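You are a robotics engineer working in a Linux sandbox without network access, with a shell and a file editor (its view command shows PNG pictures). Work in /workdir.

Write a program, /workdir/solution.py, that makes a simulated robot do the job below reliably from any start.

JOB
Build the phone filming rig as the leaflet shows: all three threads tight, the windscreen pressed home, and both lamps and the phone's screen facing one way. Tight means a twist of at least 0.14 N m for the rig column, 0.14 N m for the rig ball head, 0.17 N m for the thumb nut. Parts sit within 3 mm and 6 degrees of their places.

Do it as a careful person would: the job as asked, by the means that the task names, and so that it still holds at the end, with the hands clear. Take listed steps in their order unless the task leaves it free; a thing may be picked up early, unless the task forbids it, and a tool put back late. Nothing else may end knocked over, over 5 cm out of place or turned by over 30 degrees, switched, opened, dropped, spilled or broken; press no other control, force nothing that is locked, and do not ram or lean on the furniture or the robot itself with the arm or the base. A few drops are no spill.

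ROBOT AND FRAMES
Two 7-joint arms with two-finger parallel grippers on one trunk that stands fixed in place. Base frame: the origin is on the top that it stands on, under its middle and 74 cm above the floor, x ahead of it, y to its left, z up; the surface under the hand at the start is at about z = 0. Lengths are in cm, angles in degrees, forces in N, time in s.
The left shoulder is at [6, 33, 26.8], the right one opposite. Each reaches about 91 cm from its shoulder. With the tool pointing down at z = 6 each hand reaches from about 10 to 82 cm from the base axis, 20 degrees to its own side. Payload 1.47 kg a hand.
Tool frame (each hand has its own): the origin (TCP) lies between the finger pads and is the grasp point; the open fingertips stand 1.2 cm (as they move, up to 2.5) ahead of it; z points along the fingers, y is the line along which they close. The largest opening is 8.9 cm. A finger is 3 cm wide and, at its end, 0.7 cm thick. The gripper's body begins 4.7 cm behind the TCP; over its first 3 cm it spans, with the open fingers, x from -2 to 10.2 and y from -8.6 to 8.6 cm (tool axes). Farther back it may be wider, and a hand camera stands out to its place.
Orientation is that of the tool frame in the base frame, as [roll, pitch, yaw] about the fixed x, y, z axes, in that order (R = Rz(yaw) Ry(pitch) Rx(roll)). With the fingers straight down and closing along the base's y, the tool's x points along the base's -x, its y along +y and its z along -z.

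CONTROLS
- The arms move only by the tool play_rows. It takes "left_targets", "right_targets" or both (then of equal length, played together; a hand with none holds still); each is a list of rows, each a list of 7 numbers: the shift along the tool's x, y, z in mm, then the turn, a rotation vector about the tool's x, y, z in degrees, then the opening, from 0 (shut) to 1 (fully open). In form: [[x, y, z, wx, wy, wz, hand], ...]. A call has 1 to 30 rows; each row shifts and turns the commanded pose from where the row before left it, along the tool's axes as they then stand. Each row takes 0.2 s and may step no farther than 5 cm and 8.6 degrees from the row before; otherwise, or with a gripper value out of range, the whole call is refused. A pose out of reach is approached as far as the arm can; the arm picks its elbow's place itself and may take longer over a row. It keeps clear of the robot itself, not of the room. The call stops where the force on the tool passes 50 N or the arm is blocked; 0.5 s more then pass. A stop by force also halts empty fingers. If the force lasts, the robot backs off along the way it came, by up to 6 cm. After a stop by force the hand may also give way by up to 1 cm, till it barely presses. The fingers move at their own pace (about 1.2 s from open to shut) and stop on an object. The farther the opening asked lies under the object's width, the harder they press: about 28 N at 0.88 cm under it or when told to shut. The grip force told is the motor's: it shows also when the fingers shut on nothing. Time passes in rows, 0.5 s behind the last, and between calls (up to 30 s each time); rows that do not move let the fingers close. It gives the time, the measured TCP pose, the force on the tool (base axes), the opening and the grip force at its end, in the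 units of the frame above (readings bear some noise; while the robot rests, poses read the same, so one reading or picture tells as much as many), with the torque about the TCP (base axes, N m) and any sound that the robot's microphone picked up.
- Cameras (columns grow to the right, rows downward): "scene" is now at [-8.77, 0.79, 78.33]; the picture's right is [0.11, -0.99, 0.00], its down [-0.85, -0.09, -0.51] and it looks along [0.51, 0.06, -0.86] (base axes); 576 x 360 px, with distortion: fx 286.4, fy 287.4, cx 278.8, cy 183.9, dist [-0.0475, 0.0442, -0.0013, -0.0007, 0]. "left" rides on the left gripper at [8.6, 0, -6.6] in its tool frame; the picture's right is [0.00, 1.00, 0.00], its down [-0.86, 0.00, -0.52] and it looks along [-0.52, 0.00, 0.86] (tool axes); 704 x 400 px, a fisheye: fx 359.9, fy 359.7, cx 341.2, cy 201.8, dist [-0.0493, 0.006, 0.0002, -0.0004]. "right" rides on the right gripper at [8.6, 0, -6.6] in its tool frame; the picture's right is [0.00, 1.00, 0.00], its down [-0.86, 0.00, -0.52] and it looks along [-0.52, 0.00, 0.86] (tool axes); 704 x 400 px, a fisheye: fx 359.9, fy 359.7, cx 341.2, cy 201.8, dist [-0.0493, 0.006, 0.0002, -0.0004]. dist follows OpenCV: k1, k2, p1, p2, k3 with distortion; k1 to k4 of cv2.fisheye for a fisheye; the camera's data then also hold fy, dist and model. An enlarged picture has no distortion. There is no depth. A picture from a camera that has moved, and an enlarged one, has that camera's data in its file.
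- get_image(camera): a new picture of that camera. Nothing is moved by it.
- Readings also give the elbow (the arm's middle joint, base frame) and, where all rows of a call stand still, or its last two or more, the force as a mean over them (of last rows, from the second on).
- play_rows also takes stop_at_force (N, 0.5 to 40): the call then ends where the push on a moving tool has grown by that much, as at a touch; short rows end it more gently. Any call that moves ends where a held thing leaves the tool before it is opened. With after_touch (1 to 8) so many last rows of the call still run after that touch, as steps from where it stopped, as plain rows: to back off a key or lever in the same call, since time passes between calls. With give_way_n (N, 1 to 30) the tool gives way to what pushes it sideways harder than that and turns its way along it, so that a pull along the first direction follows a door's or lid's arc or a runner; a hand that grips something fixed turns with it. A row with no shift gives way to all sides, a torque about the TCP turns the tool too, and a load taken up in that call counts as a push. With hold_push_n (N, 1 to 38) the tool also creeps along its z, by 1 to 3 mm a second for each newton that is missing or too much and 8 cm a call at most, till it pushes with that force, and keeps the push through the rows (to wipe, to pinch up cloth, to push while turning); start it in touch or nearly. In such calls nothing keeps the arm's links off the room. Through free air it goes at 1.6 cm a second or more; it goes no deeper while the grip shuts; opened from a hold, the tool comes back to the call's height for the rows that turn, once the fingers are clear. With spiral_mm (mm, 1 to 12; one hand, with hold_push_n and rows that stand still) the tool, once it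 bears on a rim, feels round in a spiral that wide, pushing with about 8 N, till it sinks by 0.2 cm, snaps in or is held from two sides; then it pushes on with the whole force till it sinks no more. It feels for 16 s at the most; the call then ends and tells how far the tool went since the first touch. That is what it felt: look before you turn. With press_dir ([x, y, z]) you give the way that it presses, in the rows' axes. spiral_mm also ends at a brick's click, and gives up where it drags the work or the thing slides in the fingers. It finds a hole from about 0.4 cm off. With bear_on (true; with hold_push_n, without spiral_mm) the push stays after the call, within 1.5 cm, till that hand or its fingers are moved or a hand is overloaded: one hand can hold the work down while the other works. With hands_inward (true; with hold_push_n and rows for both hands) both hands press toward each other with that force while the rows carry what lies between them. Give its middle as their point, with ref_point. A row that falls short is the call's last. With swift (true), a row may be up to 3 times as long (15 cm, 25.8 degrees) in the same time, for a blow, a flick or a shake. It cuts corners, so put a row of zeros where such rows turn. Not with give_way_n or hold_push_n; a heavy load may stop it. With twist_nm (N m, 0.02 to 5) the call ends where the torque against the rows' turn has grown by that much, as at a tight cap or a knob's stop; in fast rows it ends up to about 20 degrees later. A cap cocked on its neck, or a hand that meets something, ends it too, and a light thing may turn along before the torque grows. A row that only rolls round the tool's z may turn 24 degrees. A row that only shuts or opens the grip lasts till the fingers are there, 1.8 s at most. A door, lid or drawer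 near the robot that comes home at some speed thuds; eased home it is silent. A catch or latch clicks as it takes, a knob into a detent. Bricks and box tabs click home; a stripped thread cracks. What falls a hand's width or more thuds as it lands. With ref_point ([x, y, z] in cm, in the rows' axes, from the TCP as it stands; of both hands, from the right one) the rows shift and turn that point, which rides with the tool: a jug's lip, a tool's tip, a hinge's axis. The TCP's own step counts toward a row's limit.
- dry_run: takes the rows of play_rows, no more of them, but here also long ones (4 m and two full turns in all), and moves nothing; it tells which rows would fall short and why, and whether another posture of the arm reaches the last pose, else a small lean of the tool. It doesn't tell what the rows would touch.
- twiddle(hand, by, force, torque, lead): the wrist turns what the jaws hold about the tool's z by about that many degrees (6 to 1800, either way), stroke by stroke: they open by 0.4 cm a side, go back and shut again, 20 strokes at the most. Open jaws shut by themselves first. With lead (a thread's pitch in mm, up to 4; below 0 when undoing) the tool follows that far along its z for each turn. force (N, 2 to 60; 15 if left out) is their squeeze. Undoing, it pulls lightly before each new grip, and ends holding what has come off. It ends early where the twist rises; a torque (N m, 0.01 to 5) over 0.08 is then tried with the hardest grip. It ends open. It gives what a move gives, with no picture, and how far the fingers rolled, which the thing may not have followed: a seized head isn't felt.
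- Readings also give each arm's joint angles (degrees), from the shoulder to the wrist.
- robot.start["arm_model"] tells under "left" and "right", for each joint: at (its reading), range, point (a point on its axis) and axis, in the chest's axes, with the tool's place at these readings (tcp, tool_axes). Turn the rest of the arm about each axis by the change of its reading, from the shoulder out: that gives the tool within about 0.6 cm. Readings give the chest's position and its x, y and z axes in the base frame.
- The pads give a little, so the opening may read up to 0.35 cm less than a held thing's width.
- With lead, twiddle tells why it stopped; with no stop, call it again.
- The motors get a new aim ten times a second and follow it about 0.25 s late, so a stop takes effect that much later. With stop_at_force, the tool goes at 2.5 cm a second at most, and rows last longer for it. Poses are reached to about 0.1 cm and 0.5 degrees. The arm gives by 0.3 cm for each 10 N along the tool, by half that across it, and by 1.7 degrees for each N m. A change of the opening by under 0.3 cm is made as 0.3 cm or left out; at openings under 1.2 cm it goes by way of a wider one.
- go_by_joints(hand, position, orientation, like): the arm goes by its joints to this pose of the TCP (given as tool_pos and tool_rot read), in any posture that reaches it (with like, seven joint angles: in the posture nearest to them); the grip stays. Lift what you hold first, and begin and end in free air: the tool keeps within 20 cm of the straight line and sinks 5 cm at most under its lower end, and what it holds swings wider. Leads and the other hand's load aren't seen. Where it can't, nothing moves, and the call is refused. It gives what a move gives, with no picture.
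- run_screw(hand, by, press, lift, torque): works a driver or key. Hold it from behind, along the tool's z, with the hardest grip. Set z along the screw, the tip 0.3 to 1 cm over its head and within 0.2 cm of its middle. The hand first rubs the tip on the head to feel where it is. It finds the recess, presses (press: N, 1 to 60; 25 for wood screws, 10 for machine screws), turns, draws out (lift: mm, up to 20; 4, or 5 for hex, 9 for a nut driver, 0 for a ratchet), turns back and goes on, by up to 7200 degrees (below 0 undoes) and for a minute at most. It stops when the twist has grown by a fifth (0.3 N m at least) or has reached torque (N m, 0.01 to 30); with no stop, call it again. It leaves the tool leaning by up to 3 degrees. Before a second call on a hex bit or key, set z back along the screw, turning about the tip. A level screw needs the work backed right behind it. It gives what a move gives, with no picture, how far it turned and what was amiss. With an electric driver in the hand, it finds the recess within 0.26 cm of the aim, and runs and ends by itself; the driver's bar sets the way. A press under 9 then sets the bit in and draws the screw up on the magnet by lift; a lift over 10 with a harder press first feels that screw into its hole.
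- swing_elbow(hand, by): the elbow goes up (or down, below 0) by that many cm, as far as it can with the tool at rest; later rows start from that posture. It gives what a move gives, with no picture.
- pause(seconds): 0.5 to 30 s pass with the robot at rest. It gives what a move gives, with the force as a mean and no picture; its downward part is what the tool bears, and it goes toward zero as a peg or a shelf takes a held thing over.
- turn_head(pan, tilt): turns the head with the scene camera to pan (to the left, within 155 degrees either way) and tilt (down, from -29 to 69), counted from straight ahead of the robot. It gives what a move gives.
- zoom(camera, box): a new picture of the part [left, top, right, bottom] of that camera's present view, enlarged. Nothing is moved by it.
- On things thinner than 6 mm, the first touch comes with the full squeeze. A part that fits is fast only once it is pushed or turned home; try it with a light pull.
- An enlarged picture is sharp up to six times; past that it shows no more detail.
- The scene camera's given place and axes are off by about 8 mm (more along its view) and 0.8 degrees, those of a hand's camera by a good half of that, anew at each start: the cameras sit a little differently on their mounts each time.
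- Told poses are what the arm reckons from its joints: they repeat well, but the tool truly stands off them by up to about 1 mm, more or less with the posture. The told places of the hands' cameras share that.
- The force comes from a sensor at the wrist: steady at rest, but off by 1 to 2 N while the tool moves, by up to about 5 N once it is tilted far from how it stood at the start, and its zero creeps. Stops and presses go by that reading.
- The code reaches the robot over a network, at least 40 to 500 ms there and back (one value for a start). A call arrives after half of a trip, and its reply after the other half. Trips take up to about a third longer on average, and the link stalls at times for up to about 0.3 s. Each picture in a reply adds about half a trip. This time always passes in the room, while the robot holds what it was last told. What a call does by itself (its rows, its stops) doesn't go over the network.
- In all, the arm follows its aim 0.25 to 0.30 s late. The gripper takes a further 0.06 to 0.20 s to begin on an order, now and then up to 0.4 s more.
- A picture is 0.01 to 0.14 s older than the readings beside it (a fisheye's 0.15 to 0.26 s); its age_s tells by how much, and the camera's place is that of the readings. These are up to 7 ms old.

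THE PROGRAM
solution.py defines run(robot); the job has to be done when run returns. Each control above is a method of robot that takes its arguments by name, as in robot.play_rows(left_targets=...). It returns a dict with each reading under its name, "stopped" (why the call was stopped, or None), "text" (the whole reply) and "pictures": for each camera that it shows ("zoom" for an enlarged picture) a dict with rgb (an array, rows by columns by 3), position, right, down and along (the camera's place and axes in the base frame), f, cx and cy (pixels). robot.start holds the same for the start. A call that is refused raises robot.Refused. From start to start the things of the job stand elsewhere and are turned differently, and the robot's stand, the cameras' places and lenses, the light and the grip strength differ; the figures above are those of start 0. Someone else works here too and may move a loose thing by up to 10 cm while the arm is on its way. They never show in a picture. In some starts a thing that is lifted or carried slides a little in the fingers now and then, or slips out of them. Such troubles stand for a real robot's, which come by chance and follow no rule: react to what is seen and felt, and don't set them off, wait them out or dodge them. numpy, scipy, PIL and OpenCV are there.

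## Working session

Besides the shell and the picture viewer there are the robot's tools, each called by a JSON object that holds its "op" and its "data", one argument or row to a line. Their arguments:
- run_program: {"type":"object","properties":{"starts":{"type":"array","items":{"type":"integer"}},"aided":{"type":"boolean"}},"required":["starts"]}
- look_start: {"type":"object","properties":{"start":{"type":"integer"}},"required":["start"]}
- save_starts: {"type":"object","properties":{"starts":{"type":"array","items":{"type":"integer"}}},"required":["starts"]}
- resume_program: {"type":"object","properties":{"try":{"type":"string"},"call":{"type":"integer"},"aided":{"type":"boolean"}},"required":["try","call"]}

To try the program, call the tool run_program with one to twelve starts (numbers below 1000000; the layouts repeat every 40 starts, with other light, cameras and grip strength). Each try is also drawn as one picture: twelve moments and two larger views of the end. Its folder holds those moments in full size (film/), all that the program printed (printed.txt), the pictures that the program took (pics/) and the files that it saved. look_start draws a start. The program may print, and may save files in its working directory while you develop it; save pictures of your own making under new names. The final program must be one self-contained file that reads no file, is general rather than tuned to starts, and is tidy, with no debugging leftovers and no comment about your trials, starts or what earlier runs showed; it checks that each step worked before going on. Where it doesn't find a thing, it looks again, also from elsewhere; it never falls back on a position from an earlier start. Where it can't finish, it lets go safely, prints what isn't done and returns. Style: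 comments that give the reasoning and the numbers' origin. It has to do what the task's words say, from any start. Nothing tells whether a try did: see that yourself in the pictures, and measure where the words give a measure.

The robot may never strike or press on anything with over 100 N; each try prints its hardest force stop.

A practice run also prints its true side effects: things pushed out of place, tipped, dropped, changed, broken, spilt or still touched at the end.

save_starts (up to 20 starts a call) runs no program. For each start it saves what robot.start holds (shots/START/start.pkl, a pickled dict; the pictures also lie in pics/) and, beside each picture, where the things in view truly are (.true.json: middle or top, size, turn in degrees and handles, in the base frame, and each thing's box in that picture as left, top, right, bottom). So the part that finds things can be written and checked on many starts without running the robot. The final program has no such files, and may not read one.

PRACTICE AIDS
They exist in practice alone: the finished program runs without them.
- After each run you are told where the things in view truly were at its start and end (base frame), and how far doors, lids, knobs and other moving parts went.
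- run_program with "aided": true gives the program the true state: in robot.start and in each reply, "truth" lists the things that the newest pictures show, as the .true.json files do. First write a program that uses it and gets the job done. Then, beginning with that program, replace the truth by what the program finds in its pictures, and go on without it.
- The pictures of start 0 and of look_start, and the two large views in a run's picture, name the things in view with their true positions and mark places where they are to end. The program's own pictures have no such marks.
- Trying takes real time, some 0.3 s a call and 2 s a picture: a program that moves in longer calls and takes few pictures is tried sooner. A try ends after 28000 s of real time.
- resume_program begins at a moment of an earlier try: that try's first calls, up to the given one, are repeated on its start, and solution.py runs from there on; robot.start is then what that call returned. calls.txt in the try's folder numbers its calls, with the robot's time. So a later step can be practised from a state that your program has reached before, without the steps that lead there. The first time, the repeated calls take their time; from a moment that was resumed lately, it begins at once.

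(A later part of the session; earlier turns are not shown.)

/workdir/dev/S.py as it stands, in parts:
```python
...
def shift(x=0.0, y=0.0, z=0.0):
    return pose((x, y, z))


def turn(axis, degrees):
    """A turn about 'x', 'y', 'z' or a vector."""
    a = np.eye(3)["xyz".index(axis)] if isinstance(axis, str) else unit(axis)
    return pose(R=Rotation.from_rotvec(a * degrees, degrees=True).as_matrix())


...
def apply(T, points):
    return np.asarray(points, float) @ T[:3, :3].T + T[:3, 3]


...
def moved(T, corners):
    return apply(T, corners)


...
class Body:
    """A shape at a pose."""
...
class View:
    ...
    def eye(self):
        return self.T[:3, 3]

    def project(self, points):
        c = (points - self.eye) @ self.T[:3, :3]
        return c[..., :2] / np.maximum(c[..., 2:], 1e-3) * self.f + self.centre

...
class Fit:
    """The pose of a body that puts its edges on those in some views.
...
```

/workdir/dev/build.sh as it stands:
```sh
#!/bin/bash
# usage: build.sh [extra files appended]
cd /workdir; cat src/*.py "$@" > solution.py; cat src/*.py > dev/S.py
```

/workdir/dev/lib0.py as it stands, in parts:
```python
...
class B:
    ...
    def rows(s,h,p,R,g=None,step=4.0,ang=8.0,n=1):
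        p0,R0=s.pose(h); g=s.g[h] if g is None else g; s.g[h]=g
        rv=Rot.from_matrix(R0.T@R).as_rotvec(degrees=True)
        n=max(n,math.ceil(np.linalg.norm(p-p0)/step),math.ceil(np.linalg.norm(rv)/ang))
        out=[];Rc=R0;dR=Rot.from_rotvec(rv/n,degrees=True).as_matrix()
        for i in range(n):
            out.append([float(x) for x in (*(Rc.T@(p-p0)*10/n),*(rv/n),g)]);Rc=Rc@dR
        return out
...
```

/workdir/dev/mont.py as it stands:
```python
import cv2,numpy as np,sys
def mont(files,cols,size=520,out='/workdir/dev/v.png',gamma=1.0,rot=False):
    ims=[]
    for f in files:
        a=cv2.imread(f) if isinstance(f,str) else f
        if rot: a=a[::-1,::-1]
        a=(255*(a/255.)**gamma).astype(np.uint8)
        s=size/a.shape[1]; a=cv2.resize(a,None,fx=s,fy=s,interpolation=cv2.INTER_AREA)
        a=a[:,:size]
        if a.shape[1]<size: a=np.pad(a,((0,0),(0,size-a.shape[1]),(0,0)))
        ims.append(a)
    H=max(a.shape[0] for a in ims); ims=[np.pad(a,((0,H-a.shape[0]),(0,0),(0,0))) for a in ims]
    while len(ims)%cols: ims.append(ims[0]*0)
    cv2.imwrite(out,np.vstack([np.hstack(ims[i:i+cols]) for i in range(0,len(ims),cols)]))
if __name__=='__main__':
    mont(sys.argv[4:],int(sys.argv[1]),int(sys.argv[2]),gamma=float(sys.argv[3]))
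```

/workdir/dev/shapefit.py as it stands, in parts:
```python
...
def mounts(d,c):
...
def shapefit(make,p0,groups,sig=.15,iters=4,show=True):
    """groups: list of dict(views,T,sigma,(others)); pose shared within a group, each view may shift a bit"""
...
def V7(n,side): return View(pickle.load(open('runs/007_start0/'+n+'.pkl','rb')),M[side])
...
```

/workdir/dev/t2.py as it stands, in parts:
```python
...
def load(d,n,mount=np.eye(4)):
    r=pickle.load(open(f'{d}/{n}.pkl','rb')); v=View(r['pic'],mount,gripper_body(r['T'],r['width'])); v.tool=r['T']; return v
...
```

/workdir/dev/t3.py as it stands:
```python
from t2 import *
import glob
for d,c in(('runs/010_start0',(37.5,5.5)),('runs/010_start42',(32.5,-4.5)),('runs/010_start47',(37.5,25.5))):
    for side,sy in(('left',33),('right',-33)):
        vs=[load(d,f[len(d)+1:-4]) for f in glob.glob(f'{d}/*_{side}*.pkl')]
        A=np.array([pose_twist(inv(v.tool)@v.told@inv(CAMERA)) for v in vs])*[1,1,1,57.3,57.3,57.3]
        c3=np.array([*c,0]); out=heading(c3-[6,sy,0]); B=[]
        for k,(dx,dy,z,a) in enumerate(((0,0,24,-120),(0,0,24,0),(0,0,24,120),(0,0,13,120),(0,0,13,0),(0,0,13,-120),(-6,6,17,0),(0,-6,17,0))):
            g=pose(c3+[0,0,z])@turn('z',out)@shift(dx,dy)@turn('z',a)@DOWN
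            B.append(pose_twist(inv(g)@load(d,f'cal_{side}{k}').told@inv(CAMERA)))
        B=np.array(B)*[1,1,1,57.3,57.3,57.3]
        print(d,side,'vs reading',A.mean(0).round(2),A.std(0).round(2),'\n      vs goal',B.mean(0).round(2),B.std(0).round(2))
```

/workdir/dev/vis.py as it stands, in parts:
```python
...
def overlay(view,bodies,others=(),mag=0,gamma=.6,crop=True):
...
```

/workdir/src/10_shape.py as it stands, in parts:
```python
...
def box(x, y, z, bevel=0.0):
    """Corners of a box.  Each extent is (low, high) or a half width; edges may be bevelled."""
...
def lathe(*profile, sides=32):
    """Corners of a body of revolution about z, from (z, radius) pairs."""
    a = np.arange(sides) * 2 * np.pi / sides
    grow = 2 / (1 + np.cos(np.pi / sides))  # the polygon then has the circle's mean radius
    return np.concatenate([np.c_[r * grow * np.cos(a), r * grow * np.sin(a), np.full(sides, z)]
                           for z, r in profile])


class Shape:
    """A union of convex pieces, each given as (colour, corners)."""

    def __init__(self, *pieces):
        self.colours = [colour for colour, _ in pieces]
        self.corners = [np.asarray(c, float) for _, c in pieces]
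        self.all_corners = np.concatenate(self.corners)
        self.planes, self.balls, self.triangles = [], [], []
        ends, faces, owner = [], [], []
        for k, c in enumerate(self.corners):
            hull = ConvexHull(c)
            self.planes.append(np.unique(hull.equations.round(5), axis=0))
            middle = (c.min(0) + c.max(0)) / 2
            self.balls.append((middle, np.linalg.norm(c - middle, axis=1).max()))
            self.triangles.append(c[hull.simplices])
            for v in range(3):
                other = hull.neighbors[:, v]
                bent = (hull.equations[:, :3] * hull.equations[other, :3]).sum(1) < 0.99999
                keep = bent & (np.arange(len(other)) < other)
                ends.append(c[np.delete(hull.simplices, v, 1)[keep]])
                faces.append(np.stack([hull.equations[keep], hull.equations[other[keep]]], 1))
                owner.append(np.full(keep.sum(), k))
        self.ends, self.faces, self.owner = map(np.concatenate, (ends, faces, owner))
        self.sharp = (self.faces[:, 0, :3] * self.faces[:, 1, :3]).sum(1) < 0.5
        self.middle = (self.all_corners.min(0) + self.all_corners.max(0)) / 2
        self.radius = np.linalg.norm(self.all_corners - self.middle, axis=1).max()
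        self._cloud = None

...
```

View /workdir/dev/v.png

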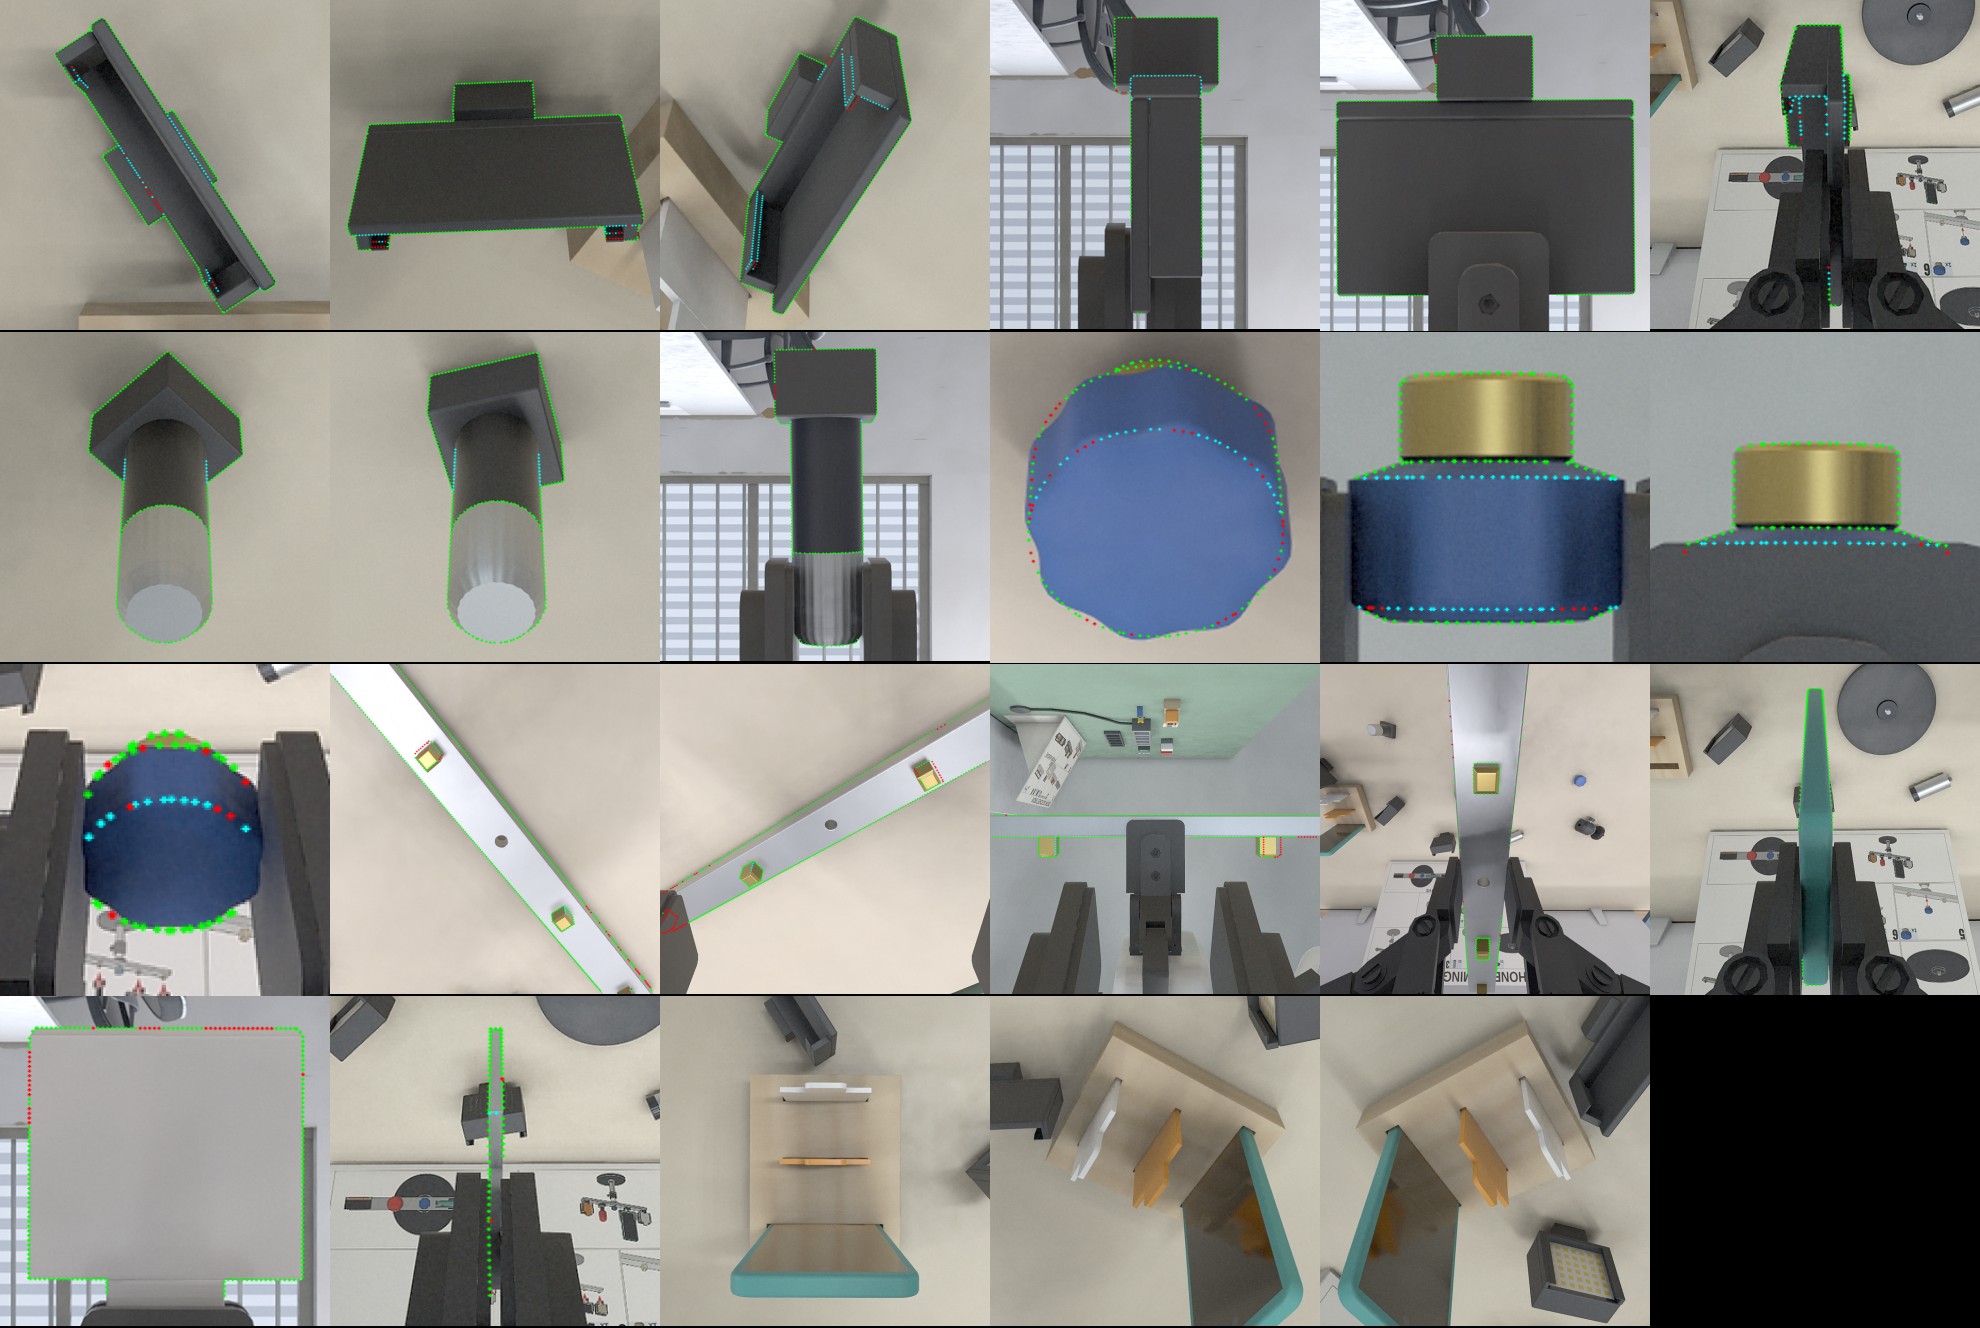

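```bash
cd /workdir && cat > dev/t6.py <<'E'
from shapefit import *
A=pickle.load(open('dev/allT.pkl','rb')); rows=[]
def strip(v,T,z):
    xs=np.arange(-17.5,17.5,.02); ys=np.arange(2,-2,-.02); X,Y=np.meshgrid(xs,ys)
    uv=v.project(apply(T,np.stack([X,Y,0*X+z],-1))).astype(np.float32)
    im=cv2.remap(v.rgb,uv,None,cv2.INTER_LINEAR)[...,::-1].astype(np.uint8).copy()
    for x in range(-17,18): cv2.line(im,(int((x+17.5)*50),0),(int((x+17.5)*50),30 if x%5==0 else 15),(0,0,255),1)
    return im[:-40]
T=shift(36.6,45.3)@turn('z',174)
for i in range(3): rows.append(strip(V7(f'cross_bar{i}','left'),T,1.2))
for s,c in((0,(37.5,5.5)),(42,(32.5,-4.5)),(47,(37.5,25.5))):
    d=f'runs/010_start{s}'; m=mounts(d,c); t=[t for t in A[s%40] if t['name']=='cross bar'][0]; T=shift(*t['centre'][:2])@turn('z',t['yaw'])
    vs=[load(d,f'survey_{h}{k}',m[h]) for h in m for k in range(3)]; v=min(vs,key=lambda v:np.linalg.norm(v.eye[:2]-T[:2,3])); rows.append(strip(v,T,2.4))
cv2.imwrite('dev/v.png',np.vstack(rows))
E
python3 dev/t6.py; ls runs/004_start0 runs/005_start0 runs/006_start0
```

```text
runs/004_start0:
calls.txt
film
film.png
leaf.pkl
leaf.png
leafz.pkl
leafz.png
pics
printed.txt
scene.pkl
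scene.png
scz.pkl
scz.png
solution.py

runs/005_start0:
calls.txt
film
film.png
leaf.pkl
leaf.png
p0.pkl
p0.png
p1.pkl
p1.png
p2.pkl
p2.png
p3.pkl
p3.png
p4.pkl
p4.png
p5.pkl
p5.png
p6.pkl
p6.png
p7.pkl
p7.png
pics
printed.txt
solution.py

runs/006_start0:
calls.txt
film
film.png
pa.pkl
pa.png
pb.pkl
pb.png
pics
printed.txt
solution.py
```

View /workdir/dev/v.png

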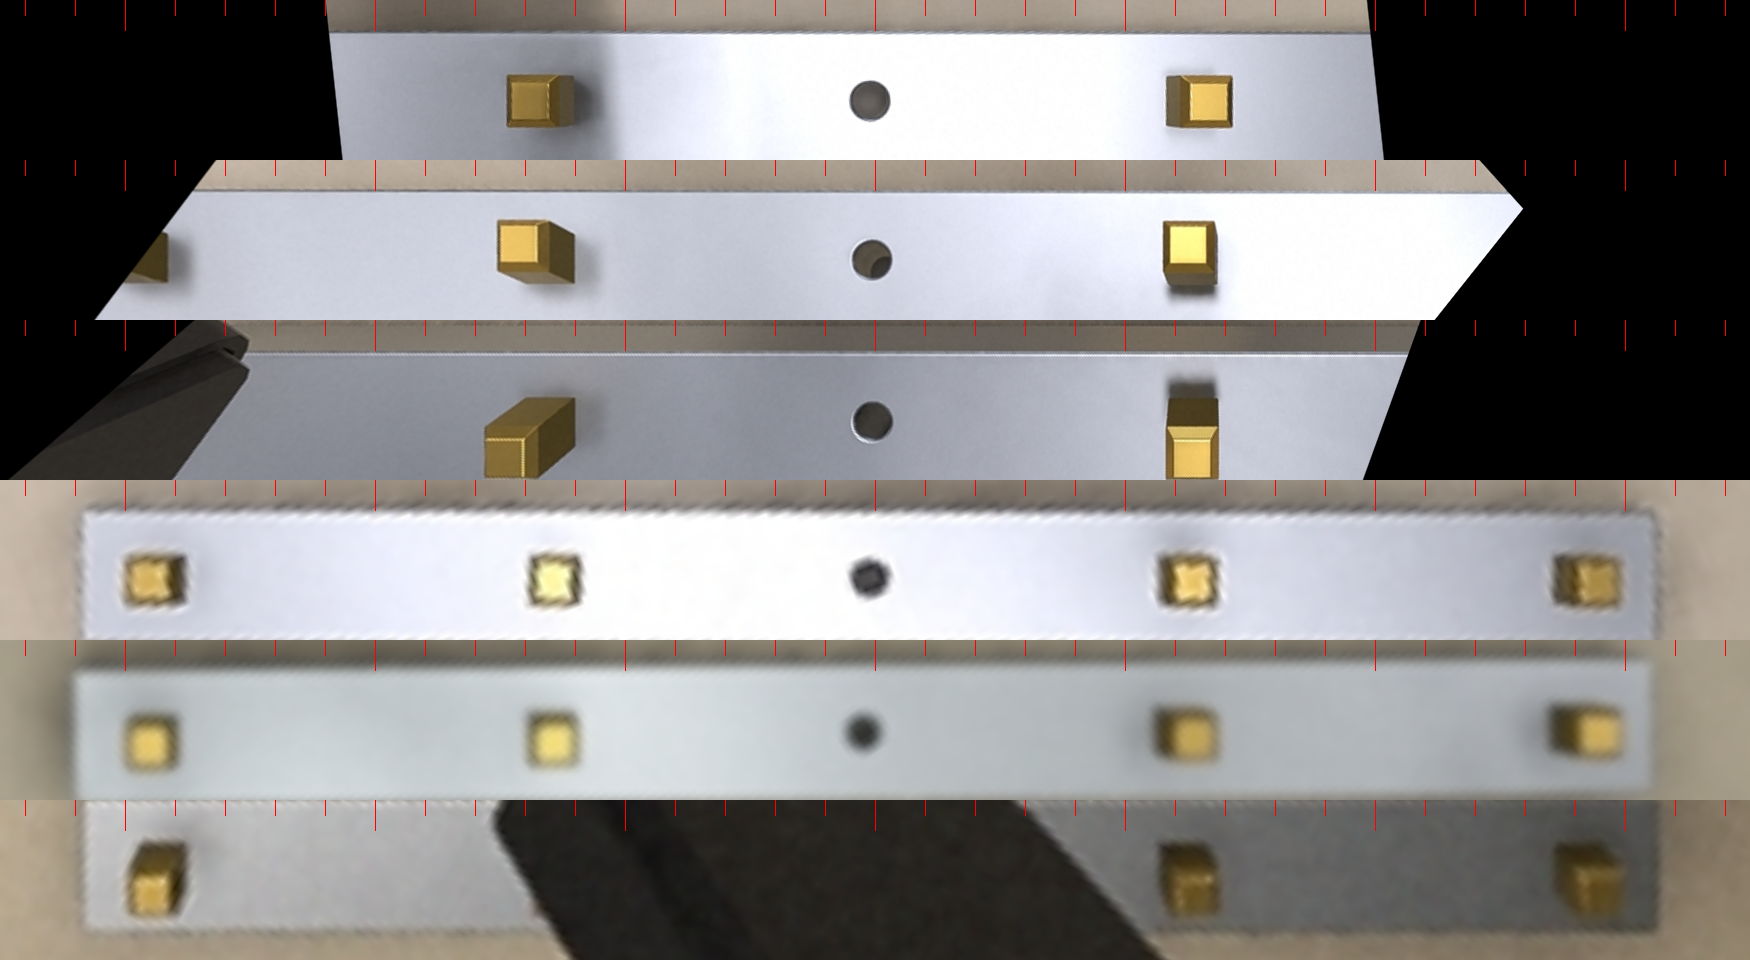

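```bash
cd /workdir && cat > src/15_parts.py <<'E'


# ---------------------------------------------------------------- the parts
#
# All sizes were measured on close pictures of the parts.  A part's z axis points up on the finished
# rig and starts at its underside; the lamps, the cradle and the phone face -y.

def both_sides(corners):
    return ("black", corners), ("black", corners * [-1, 1, 1])


def stud(low, high, radius):
    return "steel", lathe((low, radius), (high - 0.1, radius), (high, radius - 0.1), sides=16)


FOOT = ("black", box(1.3, 1.3, (0, 1.7), 0.05))  # its square socket takes a peg
PEGS = (-14.5, -6.4, 6.4, 14.5)
BALL_HEAD = (("black", lathe((0, 1.66), (0.08, 1.75), (3.1, 1.75), (3.63, 1.33))),
             ("steel", lathe((3.5, 1.18), (3.9, 1.18), (4.3, 1.04), (4.62, 0.77), (4.83, 0.42), sides=24)),
             ("steel", lathe((4.83, 0.42), (5.35, 0.42), sides=16)),
             ("black", lathe((5.35, 1.9), (5.45, 1.98), (6.05, 1.98), (6.15, 1.9))), stud(6.15, 7.9, 0.28))
SHAPES = {
    "base": Shape(("black", lathe((0, 6.9), (0.1, 7.0), (1.27, 7.0), (1.6, 6.65), sides=96)),
                  ("black", lathe((1.6, 1.5), (2.0, 1.5))), stud(2.0, 2.7, 0.39)),
    "column": Shape(("black", lathe((0, 1.2), (0.05, 1.24), (0.9, 1.24))),
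                    ("steel", lathe((0.9, 1.2), (6.0, 1.2))), stud(6.0, 6.7, 0.39)),
    # The ball head's side knob may point anywhere, so it is kept clear of but not matched.
    "ball head": Shape(*BALL_HEAD, unseen=lathe((1.4, 2.95), (2.8, 2.95))),
    "bar": Shape(("steel", box(16.2, 1.4, (0, 1.2), 0.05)),
                 *[("brass", np.concatenate([box(0.5, 0.5, (1.2, 2.22)), box(0.35, 0.35, (1.2, 2.4))]) + [x, 0, 0])
                   for x in PEGS]),
    "nut": Shape(("brass", lathe((0, 0.68), (0.06, 0.75), (0.75, 0.75))),
                 ("blue", lathe((0.75, 0.7), (0.88, 1.17), (1.97, 1.17), (2.1, 0.85)))),
    "lamp": Shape(FOOT, ("black", box(2.9, (-1.0, 1.2), (1.7, 6.7), 0.12)),
                  *both_sides(box((2.6, 2.9), (-1.6, -1.0), (2.0, 6.7), 0.04)),
                  *both_sides(box((2.2, 2.6), (-1.6, -1.4), (2.0, 6.6))),
                  ("black", box(2.9, (-1.6, -1.0), (1.7, 2.0), 0.04)),
                  ("white", box(2.4, (-1.02, -0.98), (2.3, 6.25)))),
    "cradle": Shape(FOOT, ("black", box(4.05, (-0.68, 0.9), (1.7, 2.2), 0.08)),
                    ("black", box(4.05, (0.48, 0.9), (2.2, 7.0), 0.1)),
                    *both_sides(box((3.66, 4.05), (-0.68, 0.48), (2.2, 6.2), 0.04)),
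                    *both_sides(box((3.15, 3.66), (-0.68, -0.48), (2.2, 6.05)))),
    "microphone": Shape(FOOT, ("black", lathe((1.7, 0.95), (5.2, 0.95))),
                        ("steel", lathe((5.2, 0.95), (7.3, 0.95), (7.6, 0.72)))),
    "windscreen": Shape(("red", lathe((0, 1.7), (3.15, 1.7), (3.83, 1.58), (4.39, 1.18), (4.7, 0.47)))),
    "phone": Shape(("teal", np.concatenate([
        apply(shift(x, 0, z) @ turn("x", 90), lathe((-0.43, 0.7), (-0.31, 0.8), (0.31, 0.8), (0.43, 0.7), sides=16))
        for x in (-2.8, 2.8) for z in (0.8, 14.0)]))),
    **{colour + " filter": Shape((colour, np.concatenate([box(2.55, 0.15, (0.12, 4.7)), box(2.43, 0.07, (0, 4.7))])),
                                 (colour, box(1.1, 0.15, (4.7, 6.4)))) for colour in ("white", "orange")},
}
E
python3 - <<'E'
import re
p='/workdir/src/10_shape.py'; s=open(p).read()
s=s.replace('''    """A union of convex pieces, each given as (colour, corners)."""

    def __init__(self, *pieces):''','''    """A union of convex pieces, each given as (colour, corners).  An `unseen` one is only an obstacle."""

    def __init__(self, *pieces, unseen=None):''')
s=s.replace('''        self.sharp = (self.faces''','''        if unseen is not None:
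            self.triangles.append(unseen[ConvexHull(unseen).simplices])
        self.sharp = (self.faces''')
open(p,'w').write(s)
E
dev/build.sh; cat > dev/t5.py <<'E'
from t4 import *
def rack(w=4.6,y0=-2.,y1=10.5,h=2.6): return Shape(('wood',box(w,(y0,y1),(0,h))))
T=shift(37,-29)@turn('z',-90)
oth=[Body(SHAPES['white filter'],T@shift(z=1.6)),Body(SHAPES['orange filter'],T@shift(0,4,1.6)),Body(SHAPES['phone'],T@shift(0,8.5,.6))]
vs=[V7(f'orange_lamp_filter_{i}','right') for i in range(3)]
for b in oth:
    f=Fit(vs,b,[o for o in oth if o is not b],b.T,[.2,.2,.1,1,1,1]); print(f.quality,f.moved[:3].round(2),np.degrees(f.moved[3:]).round(1)); b.T=f.T
def rect(v,z):
    X,Y=np.meshgrid(np.arange(-7,7,.04),np.arange(13,-4,-.04)); uv=v.project(apply(T,np.stack([X,Y,0*X+z],-1))).astype(np.float32)
    im=cv2.remap(v.rgb,uv,None,cv2.INTER_LINEAR)[...,::-1].astype(np.uint8).copy()
    for x in range(-7,7): 
        for y in range(-4,13): cv2.circle(im,(int((x+7)*25),int((13-y)*25)),2 if x==0 or y==0 else 1,(255,0,0),-1)
    return im
mont([rect(v,2.6) for v in vs]+[overlay(vs[1],oth)],4,400)
E
python3 dev/t5.py
```

```text
0.8795840740203857 [-0.05  0.15  0.18] [ 0.3  0.2 -0.2]
0.800381600856781 [-0.07  0.24  0.26] [ 1.7  0.5 -0.3]
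0.6667748093605042 [-0.01  0.26 -0.  ] [ 0.8 -0.2 -0.1]
```

View /workdir/dev/v.png

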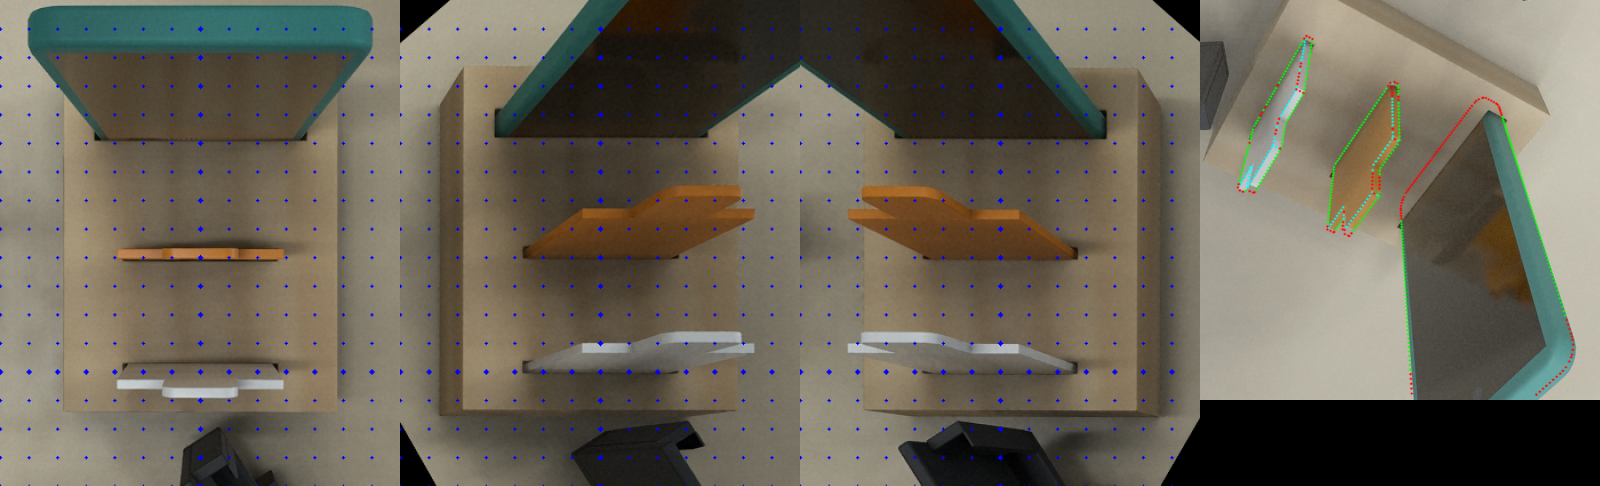

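```bash
cd /workdir && python3 dev/t3.py; cat runs/010_start0/printed.txt | head -20; sed -n 1,6p runs/010_start0/calls.txt | cut -c1-300
```

```text
runs/010_start0 left vs reading [ 0.02 -0.02  0.05 -0.02  0.05 -0.01] [0.05 0.04 0.02 0.05 0.09 0.03] 
      vs goal [ 0.04 -0.01  0.09  0.02  0.   -0.04] [0.03 0.07 0.01 0.13 0.18 0.09]
runs/010_start0 right vs reading [ 0.1  -0.01 -0.09 -0.02  0.01 -0.01] [0.08 0.06 0.03 0.07 0.05 0.05] 
      vs goal [ 0.07 -0.02 -0.15  0.02  0.   -0.02] [0.1  0.07 0.02 0.16 0.1  0.08]
runs/010_start42 left vs reading [ 0.06  0.03  0.03  0.    0.02 -0.03] [0.04 0.04 0.02 0.04 0.04 0.03] 
      vs goal [ 0.05  0.01  0.04 -0.05 -0.03 -0.06] [0.07 0.07 0.02 0.15 0.11 0.09]
runs/010_start42 right vs reading [ 0.01  0.01 -0.09 -0.01  0.01 -0.05] [0.06 0.05 0.02 0.03 0.02 0.03] 
      vs goal [ 0.03 -0.01 -0.07 -0.06 -0.05 -0.06] [0.05 0.03 0.02 0.05 0.14 0.12]
runs/010_start47 left vs reading [ 0.06 -0.02  0.04 -0.06  0.    0.05] [0.04 0.03 0.01 0.08 0.05 0.04] 
      vs goal [ 0.04 -0.01  0.03 -0.06  0.    0.05] [0.04 0.03 0.03 0.09 0.19 0.09]
runs/010_start47 right vs reading [ 0.06  0.03 -0.07 -0.03 -0.04  0.04] [0.05 0.06 0.02 0.06 0.09 0.03] 
      vs goal [ 0.02  0.02 -0.06 -0.02 -0.    0.1 ] [0.08 0.08 0.02 0.1  0.16 0.15]
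(0, 0, 8) [-0.01  0.01 -0.08 -0.    0.1  -0.  ] [-0.    0.01 -0.05  0.    0.    0.  ] [-0.1  0.1 -0.2]
(0, 0, -8) [0.03 0.01 0.03 0.   0.   0.  ] [0.03 0.01 0.04 0.   0.   0.  ] [ 0.1 -0.1  0. ]
(3, 0, 0) [ 0.02 -0.01 -0.02 -0.1  -0.   -0.  ] [-0.02  0.02 -0.    0.    0.    0.  ] [-0.5  0.1  0.3]
(-3, 0, 0) [-0.04 -0.05 -0.02  0.    0.    0.  ] [-0.01 -0.04 -0.04  0.    0.    0.  ] [0.1 0.1 0. ]
(0, 0.1, 0) [-0.04 -0.    0.03  0.    0.    0.  ] [-0.04  0.    0.02  0.    0.    0.  ] [-0.1  0.2 -0.1]
(0, 0.1, 0) [0.01 0.02 0.01 0.   0.   0.  ] [0.02 0.02 0.01 0.   0.   0.  ] [0.1 0.2 0. ]
(0, 0, 0.05) [-0.    0.    0.05  0.    0.    0.  ] [-0.01  0.01  0.04  0.    0.    0.  ] [ 0.1  0.3 -0.2]
(0, 0, 0.05) [ 0.   -0.01 -0.07  0.    0.    0.  ] [ 0.   -0.01 -0.06  0.    0.    0.  ] [ 0.   0.1 -0.1]
t 152.1
1 2.0 s go_by_joints
2 4.0 s go_by_joints
3 6.5 s go_by_joints
4 8.9 s go_by_joints
5 10.8 s go_by_joints
6 12.5 s go_by_joints
```

```bash
cd /workdir && python3 - <<'E'
import pickle,numpy as np
A=pickle.load(open('dev/allT.pkl','rb'))
for s,l in A.items():
    T={t['name']:t for t in l if not(t['name']=='leaflet' and t['centre'][0]>85)}
    b=np.array(T['weighted rig base']['centre'][:2]); d=lambda n:np.linalg.norm(np.array(T[n]['centre'][:2])-b) if n in T else -1
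    print(s,b,'ph %.0f wf %.0f lf %.0f'%(d('teal phone'),d('white lamp filter'),d('leaflet')),T['leaflet']['centre'][:2] if 'leaflet' in T else None,end=' | ' if s%2==0 else '\n')
E
python3 dev/mont.py 3 576 1 shots/21/pics/*scene*.png shots/1/pics/*scene*.png shots/7/pics/*scene*.png shots/10/pics/*scene*.png shots/15/pics/*scene*.png shots/2/pics/*scene*.png
```

```text
0 [37.5  5.5] ph 35 wf 35 lf 32 [68.6, -2.3] | 1 [27.5 -9.5] ph 35 wf 35 lf 33 [60.0, -11.1]
2 [32.5 -4.5] ph 35 wf 35 lf 32 [63.7, 0.9] | 3 [37.5 -4.5] ph 35 wf 35 lf 27 [64.3, -4.3]
4 [37.5  5.5] ph 35 wf 35 lf 32 [68.9, -0.1] | 5 [37.5  5.5] ph 35 wf 35 lf 32 [68.2, -2.0]
6 [37.5  5.5] ph 35 wf 35 lf 31 [68.2, -1.0] | 7 [37.5 25.5] ph 35 wf 35 lf 31 [68.4, 30.1]
8 [37.5 -4.5] ph 35 wf 35 lf 32 [69.8, -8.0] | 9 [37.5 -4.5] ph 35 wf 35 lf 31 [68.0, -11.4]
10 [32.5  0.5] ph 35 wf 35 lf 32 [63.9, -2.1] | 11 [32.5 10.5] ph 35 wf 35 lf 30 [61.8, 5.8]
12 [37.5 15.5] ph 35 wf 35 lf 28 [64.4, 21.5] | 13 [37.5 -4.5] ph 35 wf 35 lf 32 [68.4, 2.3]
14 [37.5  5.5] ph 35 wf 35 lf 28 [65.1, 11.0] | 15 [ 37.5 -24.5] ph 35 wf 35 lf 33 [70.0, -22.9]
16 [37.5  5.5] ph 35 wf 35 lf 32 [69.3, 6.5] | 17 [ 37.5 -14.5] ph 35 wf 35 lf 29 [66.4, -19.7]
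18 [37.5  5.5] ph 35 wf 35 lf 29 [64.1, 16.2] | 19 [37.5  5.5] ph 35 wf 35 lf 29 [66.4, 8.2]
20 [37.5 -4.5] ph 35 wf 35 lf 31 [67.1, 6.2] | 21 [37.5 12.7] ph 35 wf 35 lf 31 [60.3, -7.9]
22 [37.5  5.5] ph 35 wf 35 lf 32 [68.1, -3.6] | 23 [ 37.5 -14.5] ph 35 wf 35 lf 26 [62.7, -10.1]
24 [ 37.5 -14.5] ph 35 wf 35 lf 23 [60.5, -14.2] | 25 [37.5 -4.5] ph 35 wf 35 lf 32 [67.8, 5.1]
26 [37.5 -4.5] ph 35 wf 35 lf 29 [66.4, 0.4] | 27 [37.5  5.5] ph 35 wf 35 lf 32 [68.9, -0.7]
28 [37.5 -4.5] ph 35 wf 35 lf 32 [68.2, 3.7] | 29 [37.5  5.5] ph 35 wf 35 lf 32 [67.5, -6.8]
30 [37.5  5.5] ph 35 wf 35 lf 32 [69.0, 5.5] | 31 [37.5  5.5] ph 35 wf 35 lf 30 [67.7, 7.9]
32 [ 37.5 -14.5] ph 35 wf 35 lf 30 [66.9, -9.5] | 33 [37.5 -9.5] ph 35 wf 35 lf 32 [69.0, -3.3]
34 [37.5  5.5] ph 35 wf 35 lf 34 [70.2, -2.0] | 35 [37.5 -4.5] ph 35 wf 35 lf 32 [68.7, 3.8]
36 [37.5 -9.5] ph 35 wf 35 lf 30 [67.9, -7.5] | 37 [32.5 -9.5] ph 35 wf 35 lf 28 [60.1, -10.8]
38 [37.5  0.5] ph 35 wf 35 lf 29 [65.4, 7.9] | 39 [37.5 15.5] ph 35 wf 35 lf 33 [69.5, 23.4]
```

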